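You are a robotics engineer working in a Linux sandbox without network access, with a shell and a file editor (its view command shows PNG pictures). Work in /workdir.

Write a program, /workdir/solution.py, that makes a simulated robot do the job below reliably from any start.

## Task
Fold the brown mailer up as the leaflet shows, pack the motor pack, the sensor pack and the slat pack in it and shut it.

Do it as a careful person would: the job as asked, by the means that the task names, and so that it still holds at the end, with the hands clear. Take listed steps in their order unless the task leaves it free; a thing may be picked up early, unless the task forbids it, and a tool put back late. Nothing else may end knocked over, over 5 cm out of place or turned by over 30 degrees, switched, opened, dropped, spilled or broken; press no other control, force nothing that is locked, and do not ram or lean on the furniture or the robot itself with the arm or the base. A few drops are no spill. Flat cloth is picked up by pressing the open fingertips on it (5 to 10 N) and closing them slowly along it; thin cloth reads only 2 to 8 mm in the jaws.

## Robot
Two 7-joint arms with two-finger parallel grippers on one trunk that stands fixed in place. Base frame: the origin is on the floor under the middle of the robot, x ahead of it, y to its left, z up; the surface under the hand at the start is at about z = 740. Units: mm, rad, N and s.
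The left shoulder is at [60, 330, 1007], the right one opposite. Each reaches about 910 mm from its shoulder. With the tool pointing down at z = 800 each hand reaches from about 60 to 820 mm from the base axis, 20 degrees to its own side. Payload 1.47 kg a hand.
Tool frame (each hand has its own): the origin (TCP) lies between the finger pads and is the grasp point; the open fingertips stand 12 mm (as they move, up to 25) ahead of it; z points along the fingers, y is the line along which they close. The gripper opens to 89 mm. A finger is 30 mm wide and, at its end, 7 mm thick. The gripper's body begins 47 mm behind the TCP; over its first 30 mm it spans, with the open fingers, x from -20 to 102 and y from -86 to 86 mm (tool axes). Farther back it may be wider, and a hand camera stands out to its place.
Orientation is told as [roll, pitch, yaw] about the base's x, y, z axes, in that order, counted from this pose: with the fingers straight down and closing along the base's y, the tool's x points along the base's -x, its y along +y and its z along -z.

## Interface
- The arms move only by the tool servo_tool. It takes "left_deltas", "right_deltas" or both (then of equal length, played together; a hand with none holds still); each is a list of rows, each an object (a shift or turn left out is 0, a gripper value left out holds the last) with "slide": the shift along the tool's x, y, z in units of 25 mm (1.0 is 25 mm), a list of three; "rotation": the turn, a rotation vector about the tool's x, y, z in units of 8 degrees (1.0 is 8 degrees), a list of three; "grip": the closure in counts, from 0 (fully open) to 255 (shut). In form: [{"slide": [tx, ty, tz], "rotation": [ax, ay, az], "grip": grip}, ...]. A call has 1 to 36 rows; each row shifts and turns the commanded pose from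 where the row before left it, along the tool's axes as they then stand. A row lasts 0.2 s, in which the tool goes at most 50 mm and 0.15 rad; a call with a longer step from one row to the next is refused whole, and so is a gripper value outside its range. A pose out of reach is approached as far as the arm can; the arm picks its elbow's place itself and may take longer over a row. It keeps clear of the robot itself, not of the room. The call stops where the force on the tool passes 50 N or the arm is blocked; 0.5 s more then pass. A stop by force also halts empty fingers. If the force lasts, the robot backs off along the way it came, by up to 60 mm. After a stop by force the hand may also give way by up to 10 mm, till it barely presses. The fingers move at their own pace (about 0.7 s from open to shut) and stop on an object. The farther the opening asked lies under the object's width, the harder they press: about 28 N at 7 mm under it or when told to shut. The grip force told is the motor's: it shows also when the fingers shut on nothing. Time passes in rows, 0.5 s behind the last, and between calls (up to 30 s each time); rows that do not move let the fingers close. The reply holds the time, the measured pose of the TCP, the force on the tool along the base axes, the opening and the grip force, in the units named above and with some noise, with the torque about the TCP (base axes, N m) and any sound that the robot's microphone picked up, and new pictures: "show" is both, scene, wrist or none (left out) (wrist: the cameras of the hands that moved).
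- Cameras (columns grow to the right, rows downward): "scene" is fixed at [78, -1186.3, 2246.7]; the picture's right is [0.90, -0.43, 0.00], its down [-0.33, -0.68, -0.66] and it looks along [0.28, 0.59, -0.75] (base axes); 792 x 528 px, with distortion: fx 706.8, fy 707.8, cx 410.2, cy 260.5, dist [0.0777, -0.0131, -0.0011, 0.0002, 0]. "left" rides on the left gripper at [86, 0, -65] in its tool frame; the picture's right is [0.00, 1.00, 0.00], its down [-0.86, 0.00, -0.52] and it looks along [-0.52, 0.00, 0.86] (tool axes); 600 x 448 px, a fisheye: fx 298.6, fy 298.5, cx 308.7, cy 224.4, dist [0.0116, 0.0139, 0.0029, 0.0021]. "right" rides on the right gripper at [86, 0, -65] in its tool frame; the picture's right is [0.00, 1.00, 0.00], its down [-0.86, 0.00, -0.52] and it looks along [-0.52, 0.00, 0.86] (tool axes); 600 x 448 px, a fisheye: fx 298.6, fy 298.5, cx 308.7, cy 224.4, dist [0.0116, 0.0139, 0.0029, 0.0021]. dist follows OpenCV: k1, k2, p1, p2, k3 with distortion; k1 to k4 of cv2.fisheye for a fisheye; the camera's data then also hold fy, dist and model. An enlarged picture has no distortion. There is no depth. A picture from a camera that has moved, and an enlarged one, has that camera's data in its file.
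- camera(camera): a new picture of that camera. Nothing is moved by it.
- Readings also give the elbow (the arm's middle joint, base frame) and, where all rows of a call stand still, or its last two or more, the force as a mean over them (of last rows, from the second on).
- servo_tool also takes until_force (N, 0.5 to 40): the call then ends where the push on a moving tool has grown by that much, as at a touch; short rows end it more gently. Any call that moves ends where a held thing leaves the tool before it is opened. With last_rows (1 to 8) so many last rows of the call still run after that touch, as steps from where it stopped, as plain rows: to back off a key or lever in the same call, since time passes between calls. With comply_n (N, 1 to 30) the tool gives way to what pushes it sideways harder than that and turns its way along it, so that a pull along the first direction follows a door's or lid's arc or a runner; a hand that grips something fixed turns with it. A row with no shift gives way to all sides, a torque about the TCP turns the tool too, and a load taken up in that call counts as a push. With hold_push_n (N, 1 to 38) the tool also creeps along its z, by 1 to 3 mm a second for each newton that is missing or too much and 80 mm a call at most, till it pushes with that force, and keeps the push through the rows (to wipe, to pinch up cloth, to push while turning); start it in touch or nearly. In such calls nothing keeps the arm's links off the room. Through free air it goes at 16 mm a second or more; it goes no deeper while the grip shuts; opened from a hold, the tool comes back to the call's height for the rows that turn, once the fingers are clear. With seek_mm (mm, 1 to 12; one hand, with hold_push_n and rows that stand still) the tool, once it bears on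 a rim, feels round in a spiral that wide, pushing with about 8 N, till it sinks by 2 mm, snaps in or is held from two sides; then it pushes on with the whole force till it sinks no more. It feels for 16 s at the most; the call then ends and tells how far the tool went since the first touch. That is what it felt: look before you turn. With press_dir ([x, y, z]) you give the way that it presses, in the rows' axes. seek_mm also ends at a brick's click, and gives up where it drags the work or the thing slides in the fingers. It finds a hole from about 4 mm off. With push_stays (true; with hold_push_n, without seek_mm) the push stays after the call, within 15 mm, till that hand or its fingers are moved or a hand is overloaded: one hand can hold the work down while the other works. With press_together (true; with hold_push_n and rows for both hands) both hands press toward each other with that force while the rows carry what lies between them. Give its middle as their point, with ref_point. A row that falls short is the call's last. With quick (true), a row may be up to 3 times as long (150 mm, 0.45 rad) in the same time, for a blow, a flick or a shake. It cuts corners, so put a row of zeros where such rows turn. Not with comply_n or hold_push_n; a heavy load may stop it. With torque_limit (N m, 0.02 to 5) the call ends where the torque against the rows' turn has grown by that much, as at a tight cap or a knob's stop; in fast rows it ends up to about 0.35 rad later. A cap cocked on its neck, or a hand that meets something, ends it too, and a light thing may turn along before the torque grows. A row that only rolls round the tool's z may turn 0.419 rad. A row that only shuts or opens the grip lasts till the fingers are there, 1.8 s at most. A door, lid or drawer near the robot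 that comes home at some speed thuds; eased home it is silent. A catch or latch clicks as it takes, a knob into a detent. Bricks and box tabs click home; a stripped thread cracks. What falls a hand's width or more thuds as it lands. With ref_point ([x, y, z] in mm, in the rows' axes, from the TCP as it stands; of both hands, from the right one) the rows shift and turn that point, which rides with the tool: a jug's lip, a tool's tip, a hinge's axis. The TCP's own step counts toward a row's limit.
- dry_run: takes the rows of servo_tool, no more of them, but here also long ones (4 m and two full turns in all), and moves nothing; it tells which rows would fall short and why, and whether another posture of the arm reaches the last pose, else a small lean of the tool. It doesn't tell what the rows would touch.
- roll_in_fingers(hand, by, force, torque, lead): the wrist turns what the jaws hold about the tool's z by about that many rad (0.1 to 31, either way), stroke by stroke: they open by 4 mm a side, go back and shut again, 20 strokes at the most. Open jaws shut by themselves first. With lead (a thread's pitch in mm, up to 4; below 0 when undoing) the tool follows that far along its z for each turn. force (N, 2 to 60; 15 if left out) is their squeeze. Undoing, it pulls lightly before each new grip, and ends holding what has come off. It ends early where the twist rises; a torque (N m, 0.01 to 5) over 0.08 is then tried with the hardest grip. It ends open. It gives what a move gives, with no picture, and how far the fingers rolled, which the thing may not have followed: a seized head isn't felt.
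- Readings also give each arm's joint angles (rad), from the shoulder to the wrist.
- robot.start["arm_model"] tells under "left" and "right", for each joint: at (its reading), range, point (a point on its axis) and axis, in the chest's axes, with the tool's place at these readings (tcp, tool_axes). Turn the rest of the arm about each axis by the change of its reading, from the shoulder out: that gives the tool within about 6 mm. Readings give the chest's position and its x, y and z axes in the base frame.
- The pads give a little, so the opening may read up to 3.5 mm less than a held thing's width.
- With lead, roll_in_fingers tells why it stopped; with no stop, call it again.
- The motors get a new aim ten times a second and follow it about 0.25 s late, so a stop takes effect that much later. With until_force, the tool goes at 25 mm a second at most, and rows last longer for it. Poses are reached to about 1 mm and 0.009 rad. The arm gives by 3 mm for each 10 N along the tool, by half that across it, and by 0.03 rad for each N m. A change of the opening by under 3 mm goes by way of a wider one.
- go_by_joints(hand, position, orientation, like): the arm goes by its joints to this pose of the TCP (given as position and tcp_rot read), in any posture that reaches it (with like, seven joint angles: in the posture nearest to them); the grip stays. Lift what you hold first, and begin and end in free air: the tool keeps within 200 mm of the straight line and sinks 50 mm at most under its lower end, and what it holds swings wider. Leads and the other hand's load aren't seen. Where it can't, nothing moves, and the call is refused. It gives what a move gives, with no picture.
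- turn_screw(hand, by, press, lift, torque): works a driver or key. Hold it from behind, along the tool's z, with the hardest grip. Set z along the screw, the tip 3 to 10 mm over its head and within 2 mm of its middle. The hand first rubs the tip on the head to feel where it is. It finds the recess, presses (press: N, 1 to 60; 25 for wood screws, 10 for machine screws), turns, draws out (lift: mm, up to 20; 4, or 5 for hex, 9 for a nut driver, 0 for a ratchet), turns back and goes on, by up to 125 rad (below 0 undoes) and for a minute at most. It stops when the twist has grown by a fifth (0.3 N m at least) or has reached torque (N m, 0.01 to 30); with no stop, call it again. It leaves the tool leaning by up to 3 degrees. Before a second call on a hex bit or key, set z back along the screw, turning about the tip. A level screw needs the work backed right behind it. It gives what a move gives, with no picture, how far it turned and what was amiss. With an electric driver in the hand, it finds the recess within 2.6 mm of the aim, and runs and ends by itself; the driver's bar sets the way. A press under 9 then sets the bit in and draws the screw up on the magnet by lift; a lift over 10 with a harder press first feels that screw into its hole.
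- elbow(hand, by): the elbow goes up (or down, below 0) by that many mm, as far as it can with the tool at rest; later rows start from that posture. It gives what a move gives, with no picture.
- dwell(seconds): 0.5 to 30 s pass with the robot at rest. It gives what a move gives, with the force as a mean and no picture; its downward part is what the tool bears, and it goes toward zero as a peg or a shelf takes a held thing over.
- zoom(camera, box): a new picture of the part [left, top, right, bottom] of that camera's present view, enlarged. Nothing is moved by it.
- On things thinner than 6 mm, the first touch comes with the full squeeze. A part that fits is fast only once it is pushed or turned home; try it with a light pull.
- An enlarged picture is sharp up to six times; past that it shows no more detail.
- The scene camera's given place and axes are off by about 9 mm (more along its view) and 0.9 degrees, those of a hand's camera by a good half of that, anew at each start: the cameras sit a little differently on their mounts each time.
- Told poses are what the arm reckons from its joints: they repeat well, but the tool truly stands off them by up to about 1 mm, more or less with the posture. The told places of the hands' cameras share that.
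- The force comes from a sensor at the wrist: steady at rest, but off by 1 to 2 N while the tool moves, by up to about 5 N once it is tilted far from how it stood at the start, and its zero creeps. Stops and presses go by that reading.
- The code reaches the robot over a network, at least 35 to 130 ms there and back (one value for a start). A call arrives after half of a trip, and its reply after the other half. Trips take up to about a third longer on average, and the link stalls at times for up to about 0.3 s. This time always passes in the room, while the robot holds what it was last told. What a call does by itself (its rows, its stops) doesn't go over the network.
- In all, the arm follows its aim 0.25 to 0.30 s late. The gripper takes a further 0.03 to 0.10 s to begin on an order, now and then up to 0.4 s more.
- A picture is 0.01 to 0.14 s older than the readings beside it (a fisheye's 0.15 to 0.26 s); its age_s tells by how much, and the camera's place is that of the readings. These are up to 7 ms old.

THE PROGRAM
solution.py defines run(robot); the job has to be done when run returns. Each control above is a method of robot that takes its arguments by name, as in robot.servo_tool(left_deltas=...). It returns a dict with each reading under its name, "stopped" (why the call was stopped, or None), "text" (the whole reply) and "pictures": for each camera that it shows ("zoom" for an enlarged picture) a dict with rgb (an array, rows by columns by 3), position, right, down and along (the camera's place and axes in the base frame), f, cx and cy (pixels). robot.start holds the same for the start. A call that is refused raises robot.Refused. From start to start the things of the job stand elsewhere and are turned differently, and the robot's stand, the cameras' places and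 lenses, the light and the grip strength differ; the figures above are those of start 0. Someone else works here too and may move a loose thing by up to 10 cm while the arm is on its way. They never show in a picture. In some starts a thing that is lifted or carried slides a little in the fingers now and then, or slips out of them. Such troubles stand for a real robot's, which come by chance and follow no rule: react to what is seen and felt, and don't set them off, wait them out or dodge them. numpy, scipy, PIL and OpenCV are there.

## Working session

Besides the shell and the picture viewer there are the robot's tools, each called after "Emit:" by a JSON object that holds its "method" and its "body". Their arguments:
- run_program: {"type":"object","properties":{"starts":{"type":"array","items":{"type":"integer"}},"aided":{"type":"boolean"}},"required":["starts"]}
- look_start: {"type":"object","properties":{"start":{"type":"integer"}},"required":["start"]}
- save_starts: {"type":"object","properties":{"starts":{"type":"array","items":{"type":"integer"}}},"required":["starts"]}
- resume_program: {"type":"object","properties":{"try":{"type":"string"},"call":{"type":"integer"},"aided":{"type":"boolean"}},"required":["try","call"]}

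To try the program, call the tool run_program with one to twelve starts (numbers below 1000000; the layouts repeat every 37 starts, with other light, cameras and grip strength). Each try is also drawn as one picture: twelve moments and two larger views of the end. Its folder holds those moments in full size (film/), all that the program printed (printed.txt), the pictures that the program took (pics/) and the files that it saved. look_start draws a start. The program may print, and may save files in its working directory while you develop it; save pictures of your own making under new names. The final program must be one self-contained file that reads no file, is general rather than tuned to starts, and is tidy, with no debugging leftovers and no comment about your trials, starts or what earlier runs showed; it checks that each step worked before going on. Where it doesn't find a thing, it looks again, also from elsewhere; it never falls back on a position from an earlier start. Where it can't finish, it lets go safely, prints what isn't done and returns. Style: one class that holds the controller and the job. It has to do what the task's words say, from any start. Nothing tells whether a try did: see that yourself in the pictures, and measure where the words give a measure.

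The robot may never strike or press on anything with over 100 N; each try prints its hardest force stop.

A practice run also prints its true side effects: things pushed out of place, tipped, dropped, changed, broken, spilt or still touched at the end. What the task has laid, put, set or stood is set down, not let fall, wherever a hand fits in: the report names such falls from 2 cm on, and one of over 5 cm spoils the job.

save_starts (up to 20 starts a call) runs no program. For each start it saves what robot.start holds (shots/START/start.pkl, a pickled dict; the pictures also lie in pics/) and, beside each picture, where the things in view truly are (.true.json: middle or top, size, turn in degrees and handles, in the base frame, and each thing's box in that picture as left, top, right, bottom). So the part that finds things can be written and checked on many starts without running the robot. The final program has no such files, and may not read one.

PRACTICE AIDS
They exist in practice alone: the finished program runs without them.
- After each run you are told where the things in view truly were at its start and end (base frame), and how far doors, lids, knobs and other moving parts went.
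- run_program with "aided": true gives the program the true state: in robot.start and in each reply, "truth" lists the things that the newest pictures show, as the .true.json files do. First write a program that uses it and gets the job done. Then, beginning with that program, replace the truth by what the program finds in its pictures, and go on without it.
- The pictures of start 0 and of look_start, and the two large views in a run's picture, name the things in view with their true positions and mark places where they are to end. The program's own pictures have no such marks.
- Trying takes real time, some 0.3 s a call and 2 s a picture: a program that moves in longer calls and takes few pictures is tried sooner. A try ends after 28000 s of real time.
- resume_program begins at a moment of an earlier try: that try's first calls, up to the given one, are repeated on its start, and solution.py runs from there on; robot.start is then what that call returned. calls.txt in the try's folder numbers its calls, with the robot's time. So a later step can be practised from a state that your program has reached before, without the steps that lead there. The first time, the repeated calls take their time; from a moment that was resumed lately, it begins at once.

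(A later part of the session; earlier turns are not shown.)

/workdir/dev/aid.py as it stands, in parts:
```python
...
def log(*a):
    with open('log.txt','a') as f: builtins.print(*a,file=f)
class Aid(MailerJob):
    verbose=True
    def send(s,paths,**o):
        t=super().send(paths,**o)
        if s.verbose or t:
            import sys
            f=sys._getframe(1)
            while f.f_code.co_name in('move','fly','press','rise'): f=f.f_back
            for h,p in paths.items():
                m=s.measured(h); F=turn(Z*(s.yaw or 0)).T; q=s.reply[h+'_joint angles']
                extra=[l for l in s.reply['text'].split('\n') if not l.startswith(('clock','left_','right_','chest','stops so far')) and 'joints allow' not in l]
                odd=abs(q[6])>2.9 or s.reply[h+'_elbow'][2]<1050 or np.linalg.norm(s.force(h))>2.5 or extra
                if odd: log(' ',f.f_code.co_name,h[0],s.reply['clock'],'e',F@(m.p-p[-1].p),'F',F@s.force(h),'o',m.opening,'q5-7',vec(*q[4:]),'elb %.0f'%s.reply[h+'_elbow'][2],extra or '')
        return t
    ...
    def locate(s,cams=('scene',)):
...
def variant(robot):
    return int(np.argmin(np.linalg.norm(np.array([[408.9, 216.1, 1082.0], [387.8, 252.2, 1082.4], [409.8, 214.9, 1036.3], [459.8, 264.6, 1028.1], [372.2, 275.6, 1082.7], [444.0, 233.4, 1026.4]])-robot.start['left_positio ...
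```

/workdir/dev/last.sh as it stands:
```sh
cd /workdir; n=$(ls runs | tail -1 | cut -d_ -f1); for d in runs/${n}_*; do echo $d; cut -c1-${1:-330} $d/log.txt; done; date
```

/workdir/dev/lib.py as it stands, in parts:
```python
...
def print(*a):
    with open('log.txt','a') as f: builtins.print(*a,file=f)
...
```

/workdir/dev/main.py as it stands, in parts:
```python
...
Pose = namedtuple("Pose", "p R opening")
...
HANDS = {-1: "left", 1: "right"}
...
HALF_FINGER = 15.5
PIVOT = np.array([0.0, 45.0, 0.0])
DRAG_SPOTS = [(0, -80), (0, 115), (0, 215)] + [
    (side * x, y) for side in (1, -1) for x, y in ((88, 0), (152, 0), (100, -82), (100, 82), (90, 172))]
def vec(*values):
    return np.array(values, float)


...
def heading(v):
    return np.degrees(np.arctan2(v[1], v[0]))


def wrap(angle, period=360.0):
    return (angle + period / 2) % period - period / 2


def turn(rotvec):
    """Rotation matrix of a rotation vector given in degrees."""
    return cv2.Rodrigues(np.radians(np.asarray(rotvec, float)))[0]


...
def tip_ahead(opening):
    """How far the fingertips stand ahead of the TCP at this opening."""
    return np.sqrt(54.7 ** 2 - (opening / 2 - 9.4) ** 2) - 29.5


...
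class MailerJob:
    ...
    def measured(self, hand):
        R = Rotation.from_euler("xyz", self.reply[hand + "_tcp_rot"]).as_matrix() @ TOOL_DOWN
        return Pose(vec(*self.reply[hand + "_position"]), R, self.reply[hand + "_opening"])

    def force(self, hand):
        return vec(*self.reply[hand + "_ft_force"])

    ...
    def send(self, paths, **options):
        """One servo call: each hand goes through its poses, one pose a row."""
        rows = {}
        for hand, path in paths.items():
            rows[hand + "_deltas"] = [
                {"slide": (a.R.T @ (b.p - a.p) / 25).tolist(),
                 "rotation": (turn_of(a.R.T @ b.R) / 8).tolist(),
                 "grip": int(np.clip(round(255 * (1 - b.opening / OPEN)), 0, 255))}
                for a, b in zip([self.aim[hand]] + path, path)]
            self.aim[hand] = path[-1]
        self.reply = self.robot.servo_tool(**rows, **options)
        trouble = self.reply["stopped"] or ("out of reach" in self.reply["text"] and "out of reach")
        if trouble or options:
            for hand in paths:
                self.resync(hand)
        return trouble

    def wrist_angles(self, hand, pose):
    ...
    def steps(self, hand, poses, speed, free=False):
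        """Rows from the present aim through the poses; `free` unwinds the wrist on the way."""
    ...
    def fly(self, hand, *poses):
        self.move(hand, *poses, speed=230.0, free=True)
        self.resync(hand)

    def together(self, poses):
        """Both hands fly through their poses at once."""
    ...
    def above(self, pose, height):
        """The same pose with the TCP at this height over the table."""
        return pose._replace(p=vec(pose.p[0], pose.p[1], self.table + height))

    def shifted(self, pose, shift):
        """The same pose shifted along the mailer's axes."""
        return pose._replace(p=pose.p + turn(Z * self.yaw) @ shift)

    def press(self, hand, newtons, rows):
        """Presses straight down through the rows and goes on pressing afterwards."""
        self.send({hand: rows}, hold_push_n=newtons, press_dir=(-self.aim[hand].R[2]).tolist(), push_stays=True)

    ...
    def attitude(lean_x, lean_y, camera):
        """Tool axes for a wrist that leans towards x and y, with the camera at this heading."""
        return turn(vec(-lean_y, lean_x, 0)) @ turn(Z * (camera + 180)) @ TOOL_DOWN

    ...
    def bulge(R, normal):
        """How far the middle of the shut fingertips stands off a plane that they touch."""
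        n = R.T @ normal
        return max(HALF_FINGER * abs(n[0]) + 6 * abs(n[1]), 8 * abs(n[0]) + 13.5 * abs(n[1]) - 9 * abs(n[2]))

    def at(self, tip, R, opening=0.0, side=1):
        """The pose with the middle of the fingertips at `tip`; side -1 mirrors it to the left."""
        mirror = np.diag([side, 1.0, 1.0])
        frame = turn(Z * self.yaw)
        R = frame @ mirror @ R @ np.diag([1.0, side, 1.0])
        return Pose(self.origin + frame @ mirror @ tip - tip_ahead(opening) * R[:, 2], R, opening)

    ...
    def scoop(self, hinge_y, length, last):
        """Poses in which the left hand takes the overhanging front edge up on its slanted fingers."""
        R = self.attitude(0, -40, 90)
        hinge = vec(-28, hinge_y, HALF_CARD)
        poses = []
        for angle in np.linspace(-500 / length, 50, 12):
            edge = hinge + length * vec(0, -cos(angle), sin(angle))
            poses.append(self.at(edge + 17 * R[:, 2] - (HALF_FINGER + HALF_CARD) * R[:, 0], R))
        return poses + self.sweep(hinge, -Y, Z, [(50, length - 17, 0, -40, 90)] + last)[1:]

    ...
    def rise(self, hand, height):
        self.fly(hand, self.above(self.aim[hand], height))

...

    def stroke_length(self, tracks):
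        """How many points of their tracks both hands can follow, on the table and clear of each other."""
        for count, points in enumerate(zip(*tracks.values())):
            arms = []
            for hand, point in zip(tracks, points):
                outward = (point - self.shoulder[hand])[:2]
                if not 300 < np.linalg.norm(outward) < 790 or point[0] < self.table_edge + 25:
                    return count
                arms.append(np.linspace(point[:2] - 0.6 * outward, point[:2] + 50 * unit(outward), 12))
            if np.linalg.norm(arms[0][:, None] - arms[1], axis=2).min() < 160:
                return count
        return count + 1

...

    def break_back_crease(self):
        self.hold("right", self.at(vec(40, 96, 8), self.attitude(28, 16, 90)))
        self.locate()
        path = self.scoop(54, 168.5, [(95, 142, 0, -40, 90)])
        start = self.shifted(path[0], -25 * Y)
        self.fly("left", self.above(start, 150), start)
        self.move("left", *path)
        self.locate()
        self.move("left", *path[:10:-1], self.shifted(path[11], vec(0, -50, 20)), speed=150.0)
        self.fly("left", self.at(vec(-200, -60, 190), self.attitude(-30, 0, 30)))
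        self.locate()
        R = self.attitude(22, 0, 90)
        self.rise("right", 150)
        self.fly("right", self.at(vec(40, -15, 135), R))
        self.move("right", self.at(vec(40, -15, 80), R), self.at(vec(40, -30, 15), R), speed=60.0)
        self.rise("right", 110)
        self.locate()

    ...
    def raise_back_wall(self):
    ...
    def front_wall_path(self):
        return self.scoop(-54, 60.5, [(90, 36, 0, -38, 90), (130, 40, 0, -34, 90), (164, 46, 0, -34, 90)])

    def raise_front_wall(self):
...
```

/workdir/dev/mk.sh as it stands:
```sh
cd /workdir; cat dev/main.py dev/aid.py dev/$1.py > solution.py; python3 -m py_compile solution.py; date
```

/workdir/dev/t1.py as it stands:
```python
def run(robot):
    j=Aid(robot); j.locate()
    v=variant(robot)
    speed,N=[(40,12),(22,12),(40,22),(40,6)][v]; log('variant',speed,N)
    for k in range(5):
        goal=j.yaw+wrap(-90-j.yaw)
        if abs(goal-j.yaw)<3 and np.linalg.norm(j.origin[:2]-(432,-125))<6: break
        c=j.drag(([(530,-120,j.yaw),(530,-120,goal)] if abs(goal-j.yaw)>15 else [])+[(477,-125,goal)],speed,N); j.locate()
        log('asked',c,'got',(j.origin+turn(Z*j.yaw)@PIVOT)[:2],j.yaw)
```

```bash
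cd /workdir
python3 - <<'E'
s=open('dev/main.py').read()
a=s.index('    def stroke_length(self'); b=s.index('    def break_back_crease')
s=s[:a]+'''    def nook_pose(self, hand, nook, station, gap):
        """The shut fingertips on the table in an inside corner of the blank, its pivot at the station."""
        frame = turn(Z * station[2])
        corner = vec(station[0], station[1], self.table) + frame @ (vec(*nook[0], 0) - PIVOT)
        outward = (corner - self.shoulder[hand])[:2]
        lean = np.clip((np.linalg.norm(outward) - 670) / 4.5, 0, 25)
        R = turn(Z * heading(outward)) @ self.attitude(-lean, 0, 90)
        normals = np.c_[nook[1:], (0, 0)] @ frame.T
        standoff = gap + abs(normals @ R[:, :2]) @ (HALF_FINGER, 5)
        tip = corner + np.r_[np.linalg.solve(normals[:, :2], standoff), self.bulge(R, Z)]
        return Pose(tip - tip_ahead(0) * R[:, 2], R, 0.0)

    def stroke_length(self, paths):
        """How many of their poses both hands can reach while they keep clear of each other."""
        for count, poses in enumerate(zip(*paths.values())):
            arms = []
            for hand, pose in zip(paths, poses):
                outward = (pose.p - self.shoulder[hand])[:2]
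                if not 280 < np.linalg.norm(outward) < 775 or pose.p[0] < self.table_edge + 5:
                    return count
                arms.append(np.linspace(pose.p[:2] - 0.6 * outward, pose.p[:2], 12))
            if np.linalg.norm(arms[0][:, None] - arms[1], axis=2).min() < 160:
                return count
        return count + 1

    def steer(self, stations):
        """Slides the blank, caged between both hands, towards the stations (x, y, yaw of its pivot)."""
        pivot = self.origin + turn(Z * self.yaw) @ PIVOT
        course = [vec(pivot[0], pivot[1], self.yaw)]
        for station in stations:
            count = int(np.linalg.norm((station - course[-1]) * (1, 1, 3)) / 16) + 1
            course += list(np.linspace(course[-1], station, count + 1)[1:])
        plans = []
        for cage in CAGES + [cage[::-1] for cage in CAGES]:
            nooks = dict(zip(HANDS.values(), cage))
            paths = {hand: [self.nook_pose(hand, nook, station, 1.5) for station in course]
                     for hand, nook in nooks.items()}
            plans.append((self.stroke_length(paths), paths["left"][0].p[1] - paths["right"][0].p[1], nooks, paths))
        count, _, nooks, paths = max(plans, key=lambda plan: plan[:2])
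        starts = {hand: self.nook_pose(hand, nook, course[0], 12.0) for hand, nook in nooks.items()}
        self.together({hand: [self.above(pose, 150), self.shifted(pose, 6 * Z)] for hand, pose in starts.items()})
        for hand, nook in nooks.items():
            self.touch(hand, -10 * Z)
            lift = (self.aim[hand].p[2] - starts[hand].p[2]) * Z
            end = self.nook_pose(hand, nook, course[count - 1], 6.0)
            paths[hand] = [self.shifted(pose, lift) for pose in paths[hand][:count] + [end]] + [self.above(end, 150)]
        self.together(paths)
        return course[count - 1]

'''+s[b:]
s=s.replace('''    def press(self''','''    def touch(self, hand, shift, newtons=3.0):
        """Goes along the mailer's axes till the hand meets something; tells whether it did."""
        rows = self.steps(hand, [self.shifted(self.aim[hand], shift)], 10.0)
        return bool(self.send({hand: rows}, until_force=newtons))

    def press(self''')
a=s.index('DRAG_SPOTS = ['); b=s.index('\n\ndef vec')
s=s[:a]+'''# Pairs of inside corners of the blank's outline: the corner and the outward normals of its two edges.
CAGES = [(((-135 * side, -55.5), (-side, 0), (0, -1)), other) for side in (1, -1) for other in (
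    ((135 * side, 55.5), (side, 0), (0, 1)), ((72.5 * side, 214.4), (side, 0), (0.324 * side, 0.946)))]
'''+s[b:]
s=s.replace('''        R = self.attitude(0, -40, 90)
        hinge = vec(-28''','''        R = self.attitude(*SCOOP)
        hinge = vec(-28''').replace("[(50, length - 17, 0, -40, 90)]","[(50, length - 17, *SCOOP)]").replace("[(95, 142, 0, -40, 90)]","[(95, 142, *SCOOP)]")
s=s.replace("[(90, 36, 0, -38, 90), (130, 40, 0, -34, 90), (164, 46, 0, -34, 90)]","[(90, 36, *SCOOP), (130, 40, -15, -34, 94), (164, 46, -15, -34, 94)]")
s=s.replace("PIVOT = np","SCOOP = (-15.0, -40.0, 95.5)\nPIVOT = np")
open('dev/main.py','w').write(s)
s=open('dev/aid.py').read()
a=s.index("                odd="); b=s.index("        return t\n")
s=s[:a]+'''                extra=[l[:150] for l in extra if not ('until_force' in o and 'stopped' in l and 'limit' not in l)]
                e=F@(m.p-p[-1].p)
                odd=abs(q[6])>2.9 or s.reply[h+'_elbow'][2]<1030 or extra or (not o and (np.linalg.norm(s.force(h))>s.loud or np.linalg.norm(e)>s.loud))
                if odd: log(' ',f.f_code.co_name,h[0],s.reply['clock'],'e',e.round().astype(int),'F',(F@s.force(h)).round().astype(int),'q',vec(*q[4:]),'elb%.0f'%s.reply[h+'_elbow'][2],extra or '')
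'''+s[b:]
s=s.replace("verbose=True","verbose=True; loud=3.5").replace("'press','rise')","'press','rise','together','touch')")
open('dev/aid.py','w').write(s)
open('dev/t1.py','w').write('''def place(j):
    for k in range(5):
        goal=j.yaw+wrap(-90-j.yaw)
        if abs(goal-j.yaw)<3 and np.linalg.norm(j.origin[:2]-(432,-125))<6: break
        c=j.steer(([(545,-120,j.yaw),(545,-120,goal)] if abs(goal-j.yaw)>15 else [])+[(477,-125,goal)]); j.locate()
        log('asked',c,'got',(j.origin+turn(Z*j.yaw)@PIVOT)[:2])
def run(robot):
    j=Aid(robot); j.locate(); place(j)
    j.break_back_crease(); j.raise_back_wall(); j.raise_front_wall()
''')
E
python3 - <<'E'
import sys; sys.path.insert(0,'/workdir/dev')
from main import *
print(MailerJob.attitude(*SCOOP).round(2))
E
sh dev/mk.sh t1
```

```text
[[-0.18  0.95  0.24]
 [ 0.77 -0.01  0.64]
 [ 0.61  0.3  -0.73]]
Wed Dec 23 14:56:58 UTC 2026
```

```bash
cd /workdir && sed -i 's/-40.0, 95.5/-40.0, 84.5/; s/-34, 94)/-34, 85.5)/g' dev/main.py && sh dev/mk.sh t1
```

```text
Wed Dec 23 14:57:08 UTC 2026
```

Emit:
{"method": "run_program", "body": {"starts": [28], "aided": true}}

```text
start 28: the program crashed; ended at 14 s after 5 calls; force stops 1, the hardest at 50 N; side effects: mailer left inner is still touched; picture: runs/018_start28/film.png
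truly, at the start (base frame, mm): brown mailer middle [608.0, -97.0, 741.0], turned 76.0 degrees; motor pack middle [452.0, 167.0, 753.0], turned -77.0 degrees; brown mailer inside top [604.0, -96.0, 743.0], turned 76.0 degrees; sensor pack middle [462.0, 261.0, 750.0], turned -6.0 degrees; slat pack middle [434.0, 355.0, 750.0], turned -115.0 degrees; brown mailer lid middle [445.0, -57.0, 741.0], turned to -0.0 degrees (shut 90.0, open 0.0); brown mailer back wall middle [526.0, -77.0, 741.0], turned to -0.0 degrees (shut 90.0, open 0.0); brown mailer left lid wing middle [421.0, -153.0, 741.0], turned to 0.0 degrees (shut 90.0, open 0.0); brown mailer tuck flap middle [368.0, -38.0, 741.0], turned to -0.0 degrees (shut 90.0, open 0.0); brown mailer left back ear middle [501.0, -183.0, 741.0], turned to 0.0 degrees (shut 90.0, open 0.0); brown mailer right lid wing middle [469.0, 40.0, 741.0], turned to 0.0 degrees (shut 90.0, open 0.0); brown mailer right back ear middle [553.0, 28.0, 741.0], turned to 0.0 degrees (shut 90.0, open 0.0); brown mailer left outer wall middle [579.0, -213.0, 741.0], turned to -0.0 degrees (shut 90.0, open 0.0); brown mailer left wall top middle [571.0, -245.0, 741.0], turned to 0.0 degrees (shut 90.0, open 0.0); brown mailer right outer wall middle [636.0, 19.0, 741.0], turned to -0.0 degrees (shut 90.0, open 0.0); brown mailer left inner wall middle [563.0, -278.0, 741.0], turned to 0.0 degrees (shut 90.0, open 0.0)
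truly, at the end (base frame, mm): brown mailer middle [575.0, -149.0, 742.0], turned 49.0 degrees; motor pack middle [452.0, 167.0, 753.0], turned -77.0 degrees; brown mailer inside top [572.0, -147.0, 743.0], turned 49.0 degrees; sensor pack middle [462.0, 261.0, 750.0], turned -6.0 degrees; slat pack middle [434.0, 355.0, 750.0], turned -115.0 degrees; brown mailer left inner wall middle [454.0, -290.0, 742.0], turned to 0.1 degrees (shut 90.0, open 0.0); brown mailer left wall top middle [475.0, -265.0, 742.0], turned to -0.1 degrees (shut 90.0, open 0.0); brown mailer right lid wing middle [513.0, 36.0, 742.0], turned to 0.0 degrees (shut 90.0, open 0.0); brown mailer left outer wall middle [497.0, -239.0, 742.0], turned to -0.0 degrees (shut 90.0, open 0.0); brown mailer left front ear middle [567.0, -286.0, 742.0], turned to 0.0 degrees (shut 90.0, open 0.0); brown mailer right back ear middle [583.0, -13.0, 742.0], turned to 0.0 degrees (shut 90.0, open 0.0); brown mailer left back ear middle [441.0, -177.0, 742.0], turned to 0.0 degrees (shut 90.0, open 0.0); brown mailer lid middle [448.0, -40.0, 742.0], turned to -0.0 degrees (shut 90.0, open 0.0); brown mailer tuck flap middle [388.0, 12.0, 742.0], turned to 0.2 degrees (shut 90.0, open 0.0); brown mailer back wall middle [511.0, -94.0, 742.0], turned to 0.0 degrees (shut 90.0, open 0.0); brown mailer right wall top middle [675.0, -33.0, 742.0], turned to 0.0 degrees (shut 90.0, open 0.0)
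truly, parts that move: brown mailer lid turns from 90 (shut) to 0 (open) degrees: -0 at the start, -0 to -0 on the way, -0 at the end; brown mailer back wall turns from 90 (shut) to 0 (open) degrees: -0 at the start, -0 to -0 on the way, 0 at the end; brown mailer left lid wing turns from 90 (shut) to 0 (open) degrees: 0 at the start, 0 to 0 on the way, 0 at the end; brown mailer tuck flap turns from 90 (shut) to 0 (open) degrees: -0 at the start, -0 to 0.2 on the way, 0.2 at the end; brown mailer left back ear turns from 90 (shut) to 0 (open) degrees: 0 at the start, 0 to 0 on the way, 0 at the end; brown mailer right lid wing turns from 90 (shut) to 0 (open) degrees: 0 at the start, 0 to 0 on the way, 0 at the end; brown mailer right back ear turns from 90 (shut) to 0 (open) degrees: 0 at the start, 0 to 0 on the way, 0 at the end; brown mailer left outer wall turns from 90 (shut) to 0 (open) degrees: -0 at the start, -0 to -0 on the way, -0 at the end
Traceback (most recent call last):
  File "solution.py", line 401, in run
    j=Aid(robot); j.locate(); place(j)
                              ~~~~~^^^
  File "solution.py", line 398, in place
    c=j.steer(([(545,-120,j.yaw),(545,-120,goal)] if abs(goal-j.yaw)>15 else [])+[(477,-125,goal)]); j.locate()
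  File "solution.py", line 287, in steer
    self.together(paths)
    ~~~~~~~~~~~~~^^^^^^^
  File "solution.py", line 167, in together
    raise RuntimeError(f"the hands were stopped: {trouble}")
RuntimeError: the hands were stopped: stopped in row 15 (left hand): the force on the tool passed its limit at 50 N (the readings are from after the stop); the commanded pose is now the measured one
```

```bash
cd /workdir && sh dev/last.sh 250
```

```text
runs/018_start28
run 0.0 [608.0, -97.0, 741.0] 76.0 0 
  steer l 13.6 e [  11  158 -127] F [0 0 0] q [0.1 0.7 1.4] elb1236 ['stopped in row 15 (left hand): the force on the tool passed its limit at 50 N (the readings are from after the stop); the commanded pose is now the me']
  steer r 13.6 e [ -78 -138 -123] F [-1  0  1] q [ 0.1  0.5 -1.7] elb1282 ['stopped in row 15 (left hand): the force on the tool passed its limit at 50 N (the readings are from after the stop); the commanded pose is now the me']
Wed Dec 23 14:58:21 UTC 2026
```

```bash
cd /workdir && cat > dev/t2.py <<'E'
def run(robot):
    j=Aid(robot); j.verbose=False; j.origin=vec(0,0,740); j.yaw=0; h='right'
    def slide(d,n,rows=1):
        out=[]
        for k in range(n):
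            t=j.send({h:[j.shifted(j.aim[h],vec(*d)*(i+1)) for i in range(rows)]}); out.append('STOP' if t else str(j.force(h)))
        log(d,j.measured(h).p,*out)
    for lean in (0,22):
        R=j.attitude(-lean,0,90); p=j.at(vec(640,-335,j.bulge(R,Z)+5),R)
        j.fly(h,j.above(p,100),p); j.touch(h,-10*Z); log('touch',j.measured(h).p,j.force(h))
        slide((0,0,-1),2); slide((8,0,0),5); slide((0,8,0),3); slide((-8,0,0),4); slide((0,0,1),1); slide((16,0,0),1,5)
        j.rise(h,100)
E
sh dev/mk.sh t2
```

```text
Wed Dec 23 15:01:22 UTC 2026
```

Emit:
{"method": "run_program", "body": {"starts": [28], "aided": true}}

```text
start 28: the program ran to its end; ended at 39 s after 38 calls; force stops 0; side effects: none; picture: runs/019_start28/film.png
truly, at the start (base frame, mm): brown mailer middle [608.0, -97.0, 741.0], turned 76.0 degrees; motor pack middle [452.0, 167.0, 753.0], turned -77.0 degrees; brown mailer inside top [604.0, -96.0, 743.0], turned 76.0 degrees; sensor pack middle [462.0, 261.0, 750.0], turned -6.0 degrees; slat pack middle [434.0, 355.0, 750.0], turned -115.0 degrees; brown mailer lid middle [445.0, -57.0, 741.0], turned to -0.0 degrees (shut 90.0, open 0.0); brown mailer back wall middle [526.0, -77.0, 741.0], turned to -0.0 degrees (shut 90.0, open 0.0); brown mailer left lid wing middle [421.0, -153.0, 741.0], turned to 0.0 degrees (shut 90.0, open 0.0); brown mailer tuck flap middle [368.0, -38.0, 741.0], turned to -0.0 degrees (shut 90.0, open 0.0); brown mailer left back ear middle [501.0, -183.0, 741.0], turned to 0.0 degrees (shut 90.0, open 0.0); brown mailer right lid wing middle [469.0, 40.0, 741.0], turned to 0.0 degrees (shut 90.0, open 0.0); brown mailer right back ear middle [553.0, 28.0, 741.0], turned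 to 0.0 degrees (shut 90.0, open 0.0); brown mailer left outer wall middle [579.0, -213.0, 741.0], turned to -0.0 degrees (shut 90.0, open 0.0); brown mailer left wall top middle [571.0, -245.0, 741.0], turned to 0.0 degrees (shut 90.0, open 0.0); brown mailer right outer wall middle [636.0, 19.0, 741.0], turned to -0.0 degrees (shut 90.0, open 0.0); brown mailer left inner wall middle [563.0, -278.0, 741.0], turned to 0.0 degrees (shut 90.0, open 0.0)
truly, at the end (base frame, mm): brown mailer middle [608.0, -97.0, 741.0], turned 76.0 degrees; motor pack middle [452.0, 167.0, 753.0], turned -77.0 degrees; brown mailer inside top [604.0, -96.0, 743.0], turned 76.0 degrees; sensor pack middle [462.0, 261.0, 750.0], turned -6.0 degrees; slat pack middle [434.0, 355.0, 750.0], turned -115.0 degrees; brown mailer left front ear middle [663.0, -222.0, 741.0], turned to -0.0 degrees (shut 90.0, open 0.0); brown mailer left inner wall middle [563.0, -278.0, 741.0], turned to 0.0 degrees (shut 90.0, open 0.0); brown mailer left wall top middle [571.0, -245.0, 741.0], turned to 0.0 degrees (shut 90.0, open 0.0); brown mailer left outer wall middle [579.0, -213.0, 741.0], turned to -0.0 degrees (shut 90.0, open 0.0); mailer leaflet middle [931.0, -325.0, 889.0], turned -90.0 degrees; pink t-shirt middle [738.0, -514.0, 759.0], its own corners (two of the hem, then the upper outer ends) [[641.0, -562.0, 786.0], [636.0, -510.0, 751.0], [664.0, -457.0, 753.0], [802.0, -631.0, 794.0]], the middle of its top edge [843.0, -404.0, 771.0], 32% lying open; brown mailer front wall middle [690.0, -117.0, 741.0], turned to 0.0 degrees (shut 90.0, open 0.0); laundry basket middle [625.0, -513.0, 775.0], turned -90.0 degrees; brown mailer left back ear middle [501.0, -183.0, 741.0], turned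 to 0.0 degrees (shut 90.0, open 0.0); pink t-shirt middle [513.0, -513.0, 760.0], its own corners (two of the hem, then the upper outer ends) [[606.0, -585.0, 796.0], [611.0, -530.0, 749.0], [599.0, -431.0, 781.0], [440.0, -635.0, 780.0]], the middle of its top edge [395.0, -398.0, 773.0], 32% lying open; brown mailer right front ear middle [715.0, -11.0, 741.0], turned to -0.0 degrees (shut 90.0, open 0.0)
truly, parts that move: brown mailer lid turns from 90 (shut) to 0 (open) degrees: -0 at the start, -0 to -0 on the way, -0 at the end; brown mailer back wall turns from 90 (shut) to 0 (open) degrees: -0 at the start, -0 to -0 on the way, -0 at the end; brown mailer left lid wing turns from 90 (shut) to 0 (open) degrees: 0 at the start, 0 to 0 on the way, 0 at the end; brown mailer tuck flap turns from 90 (shut) to 0 (open) degrees: -0 at the start, -0 to -0 on the way, -0 at the end; brown mailer left back ear turns from 90 (shut) to 0 (open) degrees: 0 at the start, 0 to 0 on the way, 0 at the end; brown mailer right lid wing turns from 90 (shut) to 0 (open) degrees: 0 at the start, 0 to 0 on the way, 0 at the end; brown mailer right back ear turns from 90 (shut) to 0 (open) degrees: 0 at the start, 0 to 0 on the way, 0 at the end; brown mailer left outer wall turns from 90 (shut) to 0 (open) degrees: -0 at the start, -0 to -0 on the way, -0 at the end
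```

```bash
cd /workdir && sh dev/last.sh 250
```

```text
runs/019_start28
touch [ 640.6 -333.9  764.4] [-0.3  0.1  0.3]
(0, 0, -1) [ 640.3 -334.4  764.4] [0.5 0.9 1.6] [-1.1  0.7  4.5]
(8, 0, 0) [ 679.5 -334.7  764.5] [-3.2 -0.4  5.6] [-3.6  0.4  6.3] [-3.4 -0.3  5.5] [-3.4 -0.4  5.9] [-3.4 -0.1  5.5]
(0, 8, 0) [ 680.2 -310.9  764.7] [-1.4 -2.4  5.3] [ 0.1 -2.6  5. ] [-0.9 -3.   5.5]
(-8, 0, 0) [ 648.8 -309.2  764.5] [ 2.4 -0.6  4.4] [ 2.4 -0.2  4.5] [2.6 0.1 5.2] [ 2.4 -0.6  4.4]
(0, 0, 1) [ 648.4 -309.2  764.5] [ 2.  -0.4  3.8]
(16, 0, 0) [ 727.4 -310.1  764.4] [-2.8  0.2  4.3]
touch [ 631.2 -335.8  764.4] [ 0.2 -0.3  0.5]
(0, 0, -1) [ 631.3 -335.8  764.3] [-0.2 -0.4  2. ] [-1.1 -0.4  4.3]
(8, 0, 0) [ 670.6 -335.5  764.3] [-2.8 -0.3  5. ] [-2.6 -0.4  5.2] [-3.4 -0.3  6. ] [-2.3 -0.4  5.2] [-3.3 -0.6  6.1]
(0, 8, 0) [ 671.3 -312.9  764.2] [ 0.  -3.3  4.8] [-0.5 -2.5  5.3] [-0.7 -3.3  5.2]
(-8, 0, 0) [ 641.  -310.2  764.3] [ 2.6 -0.9  4.1] [ 2.6 -0.7  4. ] [ 2.5 -0.1  4.1] [ 2.5 -0.7  4. ]
(0, 0, 1) [ 640.8 -310.1  764.3] [ 2.2 -0.9  3.3]
(16, 0, 0) [ 718.5 -311.6  764.2] [-2.   0.   3.8]
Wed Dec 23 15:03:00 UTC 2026
```

```bash
cd /workdir && cat > dev/t2.py <<'E'
class B(Aid):
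    def together(s,poses):
        if len(poses['left'])<5: return super().together(poses)
        rows={h:s.steps(h,p,230.,True) for h,p in poses.items()}
        i=0
        for n in [5,5,2,1,1,1,1,1,1,3,3]:
            t=s.send({h:r[i:i+n] for h,r in rows.items()}); i+=n
            log(i,t and 'STOP',*[f"{s.measured(h).p} e{s.measured(h).p-s.aim[h].p} F{s.force(h)}" for h in rows],s.reply['left_opening'],vec(*s.reply['left_joint angles']))
            if t or np.linalg.norm(s.force('left'))>12: s.robot.camera(camera='left'); break
def run(robot):
    j=B(robot); j.verbose=False; j.locate()
    j.steer([(545,-120,j.yaw),(545,-120,-90)]); j.locate()
E
sh dev/mk.sh t2
```

```text
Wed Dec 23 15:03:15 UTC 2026
```

Emit:
{"method": "run_program", "body": {"starts": [28], "aided": true}}

```text
start 28: the program ran to its end; ended at 23 s after 16 calls; force stops 0; side effects: none; picture: runs/020_start28/film.png
truly, at the start (base frame, mm): brown mailer middle [608.0, -97.0, 741.0], turned 76.0 degrees; motor pack middle [452.0, 167.0, 753.0], turned -77.0 degrees; brown mailer inside top [604.0, -96.0, 743.0], turned 76.0 degrees; sensor pack middle [462.0, 261.0, 750.0], turned -6.0 degrees; slat pack middle [434.0, 355.0, 750.0], turned -115.0 degrees; brown mailer lid middle [445.0, -57.0, 741.0], turned to -0.0 degrees (shut 90.0, open 0.0); brown mailer back wall middle [526.0, -77.0, 741.0], turned to -0.0 degrees (shut 90.0, open 0.0); brown mailer left lid wing middle [421.0, -153.0, 741.0], turned to 0.0 degrees (shut 90.0, open 0.0); brown mailer tuck flap middle [368.0, -38.0, 741.0], turned to -0.0 degrees (shut 90.0, open 0.0); brown mailer left back ear middle [501.0, -183.0, 741.0], turned to 0.0 degrees (shut 90.0, open 0.0);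 brown mailer right lid wing middle [469.0, 40.0, 741.0], turned to 0.0 degrees (shut 90.0, open 0.0); brown mailer right back ear middle [553.0, 28.0, 741.0], turned to 0.0 degrees (shut 90.0, open 0.0); brown mailer left outer wall middle [579.0, -213.0, 741.0], turned to -0.0 degrees (shut 90.0, open 0.0); brown mailer left wall top middle [571.0, -245.0, 741.0], turned to 0.0 degrees (shut 90.0, open 0.0); brown mailer right outer wall middle [636.0, 19.0, 741.0], turned to -0.0 degrees (shut 90.0, open 0.0); brown mailer left inner wall middle [563.0, -278.0, 741.0], turned to 0.0 degrees (shut 90.0, open 0.0)
truly, at the end (base frame, mm): brown mailer middle [563.0, -116.0, 742.0], turned 36.0 degrees; motor pack middle [452.0, 167.0, 753.0], turned -77.0 degrees; brown mailer inside top [561.0, -113.0, 743.0], turned 36.0 degrees; sensor pack middle [462.0, 261.0, 750.0], turned -6.0 degrees; slat pack middle [434.0, 355.0, 750.0], turned -115.0 degrees; brown mailer right inner wall middle [713.0, -7.0, 742.0], turned to 0.1 degrees (shut 90.0, open 0.0); brown mailer right wall top middle [687.0, -27.0, 742.0], turned to -0.1 degrees (shut 90.0, open 0.0); brown mailer left inner wall middle [412.0, -226.0, 742.0], turned to 0.1 degrees (shut 90.0, open 0.0); brown mailer left wall top middle [439.0, -206.0, 742.0], turned to -0.1 degrees (shut 90.0, open 0.0); brown mailer right back ear middle [602.0, 15.0, 742.0], turned to 0.1 degrees (shut 90.0, open 0.0); brown mailer right outer wall middle [659.0, -46.0, 742.0], turned to 0.0 degrees (shut 90.0, open 0.0); brown mailer left back ear middle [426.0, -113.0, 742.0], turned to 0.1 degrees (shut 90.0, open 0.0); brown mailer left outer wall middle [467.0, -187.0, 742.0], turned to 0.0 degrees (shut 90.0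, open 0.0); brown mailer right lid wing middle [545.0, 78.0, 742.0], turned to 0.0 degrees (shut 90.0, open 0.0); brown mailer left lid wing middle [384.0, -39.0, 742.0], turned to 0.1 degrees (shut 90.0, open 0.0); brown mailer right front ear middle [700.0, -120.0, 742.0], turned to 0.0 degrees (shut 90.0, open 0.0)
truly, parts that move: brown mailer lid turns from 90 (shut) to 0 (open) degrees: -0 at the start, -0.2 to -0 on the way, -0 at the end; brown mailer back wall turns from 90 (shut) to 0 (open) degrees: -0 at the start, -0 to 0.1 on the way, 0.1 at the end; brown mailer left lid wing turns from 90 (shut) to 0 (open) degrees: 0 at the start, 0 to 0.1 on the way, 0.1 at the end; brown mailer tuck flap turns from 90 (shut) to 0 (open) degrees: -0 at the start, -0 to 0.2 on the way, 0.2 at the end; brown mailer left back ear turns from 90 (shut) to 0 (open) degrees: 0 at the start, 0 to 0.1 on the way, 0.1 at the end; brown mailer right lid wing turns from 90 (shut) to 0 (open) degrees: 0 at the start, -0.1 to 0.1 on the way, 0 at the end; brown mailer right back ear turns from 90 (shut) to 0 (open) degrees: 0 at the start, 0 to 0.1 on the way, 0.1 at the end; brown mailer left outer wall turns from 90 (shut) to 0 (open) degrees: -0 at the start, -0.1 to -0 on the way, 0 at the end
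```

```bash
cd /workdir && sh dev/last.sh 250
```

```text
runs/020_start28
run 0.0 [608.0, -97.0, 741.0] 76.0 0 
5 False [411.4  19.4 765.7] e[-0.5 -1.7  1.9] F[-0.4 -1.2  4.7] [ 603.  -301.1  767.3] e[ 0.8 -0.   2.8] F[1.5 1.1 5.2] 0.0 [ 0.8  0.3 -0.1  2.2  0.1  0.5  1.5]
10 False [483.1  68.5 766.2] e[ 0.2 -0.8  2.4] F[-1.9 -2.1  6.3] [ 523.  -309.1  767.1] e[ 1.2 -0.   2.6] F[1.9 0.5 5.4] 0.0 [ 0.7  0.4 -0.2  2.1  0.1  0.6  1.4]
12 False [516.8  79.1 766.4] e[ 0.  -0.2  2.6] F[-3.3 -1.   7.9] [ 491.5 -302.   767.3] e[ 1.2 -0.6  2.8] F[ 1.9 -0.8  6.2] 0.0 [ 0.7  0.5 -0.2  2.   0.1  0.6  1.4]
13 False [534.3  82.3 766.1] e[0.1 0.6 2.3] F[-3.2 -0.1  7.4] [ 476.3 -295.5  767.2] e[ 1.  -0.3  2.7] F[ 2.7 -0.9  6.3] 0.0 [ 0.7  0.5 -0.2  2.   0.2  0.7  1.4]
14 False [552.   82.5 766. ] e[0.2 0.1 2.2] F[-3.2  0.6  8.2] [ 462.5 -288.3  767.4] e[ 1.4 -0.7  2.9] F[ 2.4 -1.6  6.6] 0.0 [ 0.6  0.6 -0.2  1.9  0.2  0.7  1.4]
15 False [569.1  82.5 763.4] e[-0.2  1.2 -0.4] F[-1.9  0.7  3.9] [ 449.  -279.5  767.2] e[ 1.3 -0.9  2.7] F[ 1.7 -2.1  6.8] 0.0 [ 0.6  0.6 -0.2  1.8  0.2  0.7  1.4]
16 False [586.5  79.4 763.3] e[-0.   0.8 -0.5] F[-0.6  0.2  1.8] [ 436.5 -268.9  767.3] e[ 1.1 -0.6  2.8] F[ 1.3 -2.3  7.4] 0.0 [ 0.6  0.7 -0.2  1.7  0.2  0.8  1.4]
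17 False [602.5  74.2 763.3] e[-0.9 -0.1 -0.5] F[-0.4  0.1  0.5] [ 422.4 -258.5  767.2] e[ 0.8 -0.4  2.7] F[ 1.4 -0.7  7.9] 0.0 [ 0.6  0.7 -0.2  1.7  0.2  0.8  1.4]
18 False [619.7  68.3 763.3] e[-0.1 -0.  -0.5] F[ 0.1 -0.3  0.1] [ 409.4 -247.7  767.1] e[ 1.6 -0.9  2.6] F[ 2.6 -1.8  7.4] 0.0 [ 0.6  0.8 -0.2  1.6  0.2  0.8  1.4]
21 False [664.8  43.3 765.1] e[0.3 0.5 1.3] F[0.1 1.  3. ] [ 375.3 -204.7  767.3] e[ 1.1 -1.   2.8] F[ 1.8 -3.1  8.5] 0.0 [ 0.6  0.9 -0.2  1.2  0.2  1.   1.5]
24 False [681.1  35.1 803.5] e[-1.2  0.6 -2.5] F[ 0.5 -0.6  0.2] [ 362.  -189.   806.2] e[ 1.2  0.8 -0.1] F[0.3 0.1 0. ] 0.0 [ 0.6  0.9 -0.2  1.1  0.2  1.   1.5]
run 22.9 [563.0, -116.0, 742.0] 36.0 0 
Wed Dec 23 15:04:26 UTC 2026
```

```bash
cd /workdir
python3 - <<'E'
s=open('dev/main.py').read()
s=s.replace("def steer(self, stations):","def steer(self, stations, step=8.0):").replace("* (1, 1, 3)) / 16) + 1","* (1, 1, 3)) / step) + 1")
s=s.replace("station, 1.5) for","station, 2.5) for")
a=s.index("            lift = (self.aim"); b=s.index("        self.together(paths)")
s=s[:a]+'''            lift = (self.aim[hand].p[2] - 2 - starts[hand].p[2]) * Z
            way_in = [self.nook_pose(hand, nook, course[0], gap) for gap in (12, 12, 9, 6, 4)]
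            end = self.nook_pose(hand, nook, course[count - 1], 7.0)
            way = way_in + paths[hand][:count] + [paths[hand][count - 1], end]
            paths[hand] = [self.shifted(pose, lift) for pose in way] + [self.above(end, 150)]
'''+s[b:]
open('dev/main.py','w').write(s)
t=open('dev/t1.py').read().replace("+[(477,-125,goal)])","+[(477,-125,goal)],[8,14][variant(j.robot)])")
open('dev/t1.py','w').write(t)
E
sh dev/mk.sh t1
```

```text
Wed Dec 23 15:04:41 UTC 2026
```

Emit:
{"method": "run_program", "body": {"starts": [28,65], "aided": true}}

```text
start 28: the program crashed; ended at 79 s after 33 calls; force stops 1, the hardest at 50 N; side effects: mailer left side is still touched; wash basket is still touched; picture: runs/021_start28/film.png
truly, at the start (base frame, mm): brown mailer middle [608.0, -97.0, 741.0], turned 76.0 degrees; motor pack middle [452.0, 167.0, 753.0], turned -77.0 degrees; brown mailer inside top [604.0, -96.0, 743.0], turned 76.0 degrees; sensor pack middle [462.0, 261.0, 750.0], turned -6.0 degrees; slat pack middle [434.0, 355.0, 750.0], turned -115.0 degrees; brown mailer lid middle [445.0, -57.0, 741.0], turned to -0.0 degrees (shut 90.0, open 0.0); brown mailer back wall middle [526.0, -77.0, 741.0], turned to -0.0 degrees (shut 90.0, open 0.0); brown mailer left lid wing middle [421.0, -153.0, 741.0], turned to 0.0 degrees (shut 90.0, open 0.0); brown mailer tuck flap middle [368.0, -38.0, 741.0], turned to -0.0 degrees (shut 90.0, open 0.0); brown mailer left back ear middle [501.0, -183.0, 741.0], turned to 0.0 degrees (shut 90.0, open 0.0); brown mailer right lid wing middle [469.0, 40.0, 741.0], turned to 0.0 degrees (shut 90.0, open 0.0); brown mailer right back ear middle [553.0, 28.0, 741.0], turned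 to 0.0 degrees (shut 90.0, open 0.0); brown mailer left outer wall middle [579.0, -213.0, 741.0], turned to -0.0 degrees (shut 90.0, open 0.0); brown mailer left wall top middle [571.0, -245.0, 741.0], turned to 0.0 degrees (shut 90.0, open 0.0); brown mailer right outer wall middle [636.0, 19.0, 741.0], turned to -0.0 degrees (shut 90.0, open 0.0); brown mailer left inner wall middle [563.0, -278.0, 741.0], turned to 0.0 degrees (shut 90.0, open 0.0)
truly, at the end (base frame, mm): brown mailer middle [439.0, -128.0, 741.0], turned -91.0 degrees; motor pack middle [452.0, 167.0, 753.0], turned -77.0 degrees; brown mailer inside top [443.0, -128.0, 743.0], turned -91.0 degrees; sensor pack middle [462.0, 261.0, 750.0], turned -6.0 degrees; slat pack middle [434.0, 355.0, 750.0], turned -115.0 degrees; brown mailer left outer wall middle [441.0, -9.0, 741.0], turned to -0.0 degrees (shut 90.0, open 0.0); brown mailer left wall top middle [442.0, 25.0, 742.0], turned to 1.0 degrees (shut 90.0, open 0.0); brown mailer left inner wall middle [442.0, 59.0, 742.0], turned to 0.0 degrees (shut 90.0, open 0.0); brown mailer left back ear middle [518.0, -20.0, 759.0], turned to 0.0 degrees (shut 90.0, open 0.0); brown mailer left front ear middle [358.0, -17.0, 742.0], turned to 0.1 degrees (shut 90.0, open 0.0); brown mailer right lid wing middle [583.0, -229.0, 809.0], turned to 0.5 degrees (shut 90.0, open 0.0); brown mailer right back ear middle [515.0, -237.0, 759.0], turned to 0.3 degrees (shut 90.0, open 0.0); brown mailer back wall middle [518.0, -129.0, 760.0], turned to 36.0 degrees (shut 90.0, open 0.0); brown mailer left lid wing middle [586.0, -30.0, 809.0], turned to 0.2 degrees (shut 90.0, open 0.0); brown mailer front wall middle [355.0, -126.0, 742.0], turned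 to 1.2 degrees (shut 90.0, open 0.0); brown mailer right inner wall middle [436.0, -314.0, 742.0], turned to 0.0 degrees (shut 90.0, open 0.0)
truly, parts that move: brown mailer lid turns from 90 (shut) to 0 (open) degrees: -0 at the start, -0 to 8.2 on the way, 0.5 at the end; brown mailer back wall turns from 90 (shut) to 0 (open) degrees: -0 at the start, -0.1 to 85 on the way, 36 at the end; brown mailer left lid wing turns from 90 (shut) to 0 (open) degrees: 0 at the start, 0 to 0.2 on the way, 0.2 at the end; brown mailer tuck flap turns from 90 (shut) to 0 (open) degrees: -0 at the start, -0 to -0 on the way, 0 at the end; brown mailer left back ear turns from 90 (shut) to 0 (open) degrees: 0 at the start, 0 to 0 on the way, 0 at the end; brown mailer right lid wing turns from 90 (shut) to 0 (open) degrees: 0 at the start, 0 to 0.5 on the way, 0.5 at the end; brown mailer right back ear turns from 90 (shut) to 0 (open) degrees: 0 at the start, 0 to 0.3 on the way, 0.3 at the end; brown mailer left outer wall turns from 90 (shut) to 0 (open) degrees: -0 at the start, -0.1 to -0 on the way, -0 at the end
Traceback (most recent call last):
  File "solution.py", line 404, in run
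    j.break_back_crease(); j.raise_back_wall(); j.raise_front_wall()
                           ~~~~~~~~~~~~~~~~~^^
  File "solution.py", line 319, in raise_back_wall
    self.fly("right", self.at(vec(200, 30, 130), self.attitude(45, 10, 90)), self.shifted(path[0], 125 * X))
    ~~~~~~~~^^^^^^^^^^^^^^^^^^^^^^^^^^^^^^^^^^^^^^^^^^^^^^^^^^^^^^^^^^^^^^^^^^^^^^^^^^^^^^^^^^^^^^^^^^^^^^^^
  File "solution.py", line 156, in fly
    self.move(hand, *poses, speed=230.0, free=True)
    ~~~~~~~~~^^^^^^^^^^^^^^^^^^^^^^^^^^^^^^^^^^^^^^
  File "solution.py", line 153, in move
    raise RuntimeError(f"the {hand} hand was stopped: {trouble}")
RuntimeError: the right hand was stopped: stopped in row 9 (right hand): the force on the tool passed its limit at 50 N (the readings are from after the stop); the commanded pose is now the measured one

start 65: the program crashed; ended at 99 s after 46 calls; force stops 1, the hardest at 54 N; side effects: mailer left side is still touched; wash basket is still touched; picture: runs/021_start65/film.png
truly, at the start (base frame, mm): brown mailer middle [608.0, -97.0, 741.0], turned 76.0 degrees; motor pack middle [452.0, 167.0, 753.0], turned -77.0 degrees; brown mailer inside top [604.0, -96.0, 743.0], turned 76.0 degrees; sensor pack middle [462.0, 261.0, 750.0], turned -6.0 degrees; slat pack middle [434.0, 355.0, 750.0], turned -115.0 degrees; brown mailer lid middle [445.0, -57.0, 741.0], turned to -0.0 degrees (shut 90.0, open 0.0); brown mailer left lid wing middle [421.0, -153.0, 741.0], turned to 0.0 degrees (shut 90.0, open 0.0); brown mailer back wall middle [526.0, -77.0, 741.0], turned to -0.0 degrees (shut 90.0, open 0.0); brown mailer tuck flap middle [368.0, -38.0, 741.0], turned to -0.0 degrees (shut 90.0, open 0.0);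 brown mailer left back ear middle [501.0, -183.0, 741.0], turned to 0.0 degrees (shut 90.0, open 0.0); brown mailer right lid wing middle [469.0, 40.0, 741.0], turned to 0.0 degrees (shut 90.0, open 0.0); brown mailer right back ear middle [553.0, 28.0, 741.0], turned to 0.0 degrees (shut 90.0, open 0.0); brown mailer left outer wall middle [579.0, -213.0, 741.0], turned to -0.0 degrees (shut 90.0, open 0.0); brown mailer left wall top middle [571.0, -245.0, 741.0], turned to 0.0 degrees (shut 90.0, open 0.0); brown mailer right outer wall middle [636.0, 19.0, 741.0], turned to -0.0 degrees (shut 90.0, open 0.0); brown mailer left inner wall middle [563.0, -278.0, 741.0], turned to 0.0 degrees (shut 90.0, open 0.0)
truly, at the end (base frame, mm): brown mailer middle [443.0, -123.0, 741.0], turned -89.0 degrees; motor pack middle [452.0, 167.0, 753.0], turned -77.0 degrees; brown mailer inside top [447.0, -123.0, 743.0], turned -89.0 degrees; sensor pack middle [462.0, 261.0, 750.0], turned -6.0 degrees; slat pack middle [434.0, 355.0, 750.0], turned -115.0 degrees; brown mailer left outer wall middle [441.0, -4.0, 741.0], turned to -0.0 degrees (shut 90.0, open 0.0); brown mailer left wall top middle [440.0, 30.0, 742.0], turned to 1.0 degrees (shut 90.0, open 0.0); brown mailer left inner wall middle [440.0, 63.0, 742.0], turned to 0.0 degrees (shut 90.0, open 0.0); brown mailer left back ear middle [519.0, -13.0, 758.0], turned to 0.0 degrees (shut 90.0, open 0.0); brown mailer left front ear middle [358.0, -16.0, 742.0], turned to 0.0 degrees (shut 90.0, open 0.0); brown mailer right lid wing middle [592.0, -220.0, 806.0], turned to 0.6 degrees (shut 90.0, open 0.0); brown mailer right back ear middle [523.0, -230.0, 758.0], turned to 0.3 degrees (shut 90.0, open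 0.0); brown mailer back wall middle [522.0, -122.0, 759.0], turned to 34.2 degrees (shut 90.0, open 0.0); brown mailer left lid wing middle [589.0, -21.0, 806.0], turned to 0.3 degrees (shut 90.0, open 0.0); brown mailer front wall middle [359.0, -125.0, 742.0], turned to 1.2 degrees (shut 90.0, open 0.0); brown mailer tuck flap middle [656.0, -119.0, 851.0], turned to 0.1 degrees (shut 90.0, open 0.0)
truly, parts that move: brown mailer lid turns from 90 (shut) to 0 (open) degrees: -0 at the start, -0 to 9.1 on the way, 0.5 at the end; brown mailer left lid wing turns from 90 (shut) to 0 (open) degrees: 0 at the start, 0 to 0.3 on the way, 0.3 at the end; brown mailer back wall turns from 90 (shut) to 0 (open) degrees: -0 at the start, -0.1 to 83.3 on the way, 34.2 at the end; brown mailer tuck flap turns from 90 (shut) to 0 (open) degrees: -0 at the start, -0 to 0.1 on the way, 0.1 at the end; brown mailer left back ear turns from 90 (shut) to 0 (open) degrees: 0 at the start, 0 to 0.2 on the way, 0 at the end; brown mailer right lid wing turns from 90 (shut) to 0 (open) degrees: 0 at the start, 0 to 0.6 on the way, 0.6 at the end; brown mailer right back ear turns from 90 (shut) to 0 (open) degrees: 0 at the start, 0 to 0.3 on the way, 0.3 at the end; brown mailer left outer wall turns from 90 (shut) to 0 (open) degrees: -0 at the start, -0.1 to -0 on the way, -0 at the end
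Traceback (most recent call last):
  File "solution.py", line 404, in run
    j.break_back_crease(); j.raise_back_wall(); j.raise_front_wall()
                           ~~~~~~~~~~~~~~~~~^^
  File "solution.py", line 319, in raise_back_wall
    self.fly("right", self.at(vec(200, 30, 130), self.attitude(45, 10, 90)), self.shifted(path[0], 125 * X))
    ~~~~~~~~^^^^^^^^^^^^^^^^^^^^^^^^^^^^^^^^^^^^^^^^^^^^^^^^^^^^^^^^^^^^^^^^^^^^^^^^^^^^^^^^^^^^^^^^^^^^^^^^
  File "solution.py", line 156, in fly
    self.move(hand, *poses, speed=230.0, free=True)
    ~~~~~~~~~^^^^^^^^^^^^^^^^^^^^^^^^^^^^^^^^^^^^^^
  File "solution.py", line 153, in move
    raise RuntimeError(f"the {hand} hand was stopped: {trouble}")
RuntimeError: the right hand was stopped: stopped in row 9 (right hand): the force on the tool passed its limit at 54 N (the readings are from after the stop); the commanded pose is now the measured one
```

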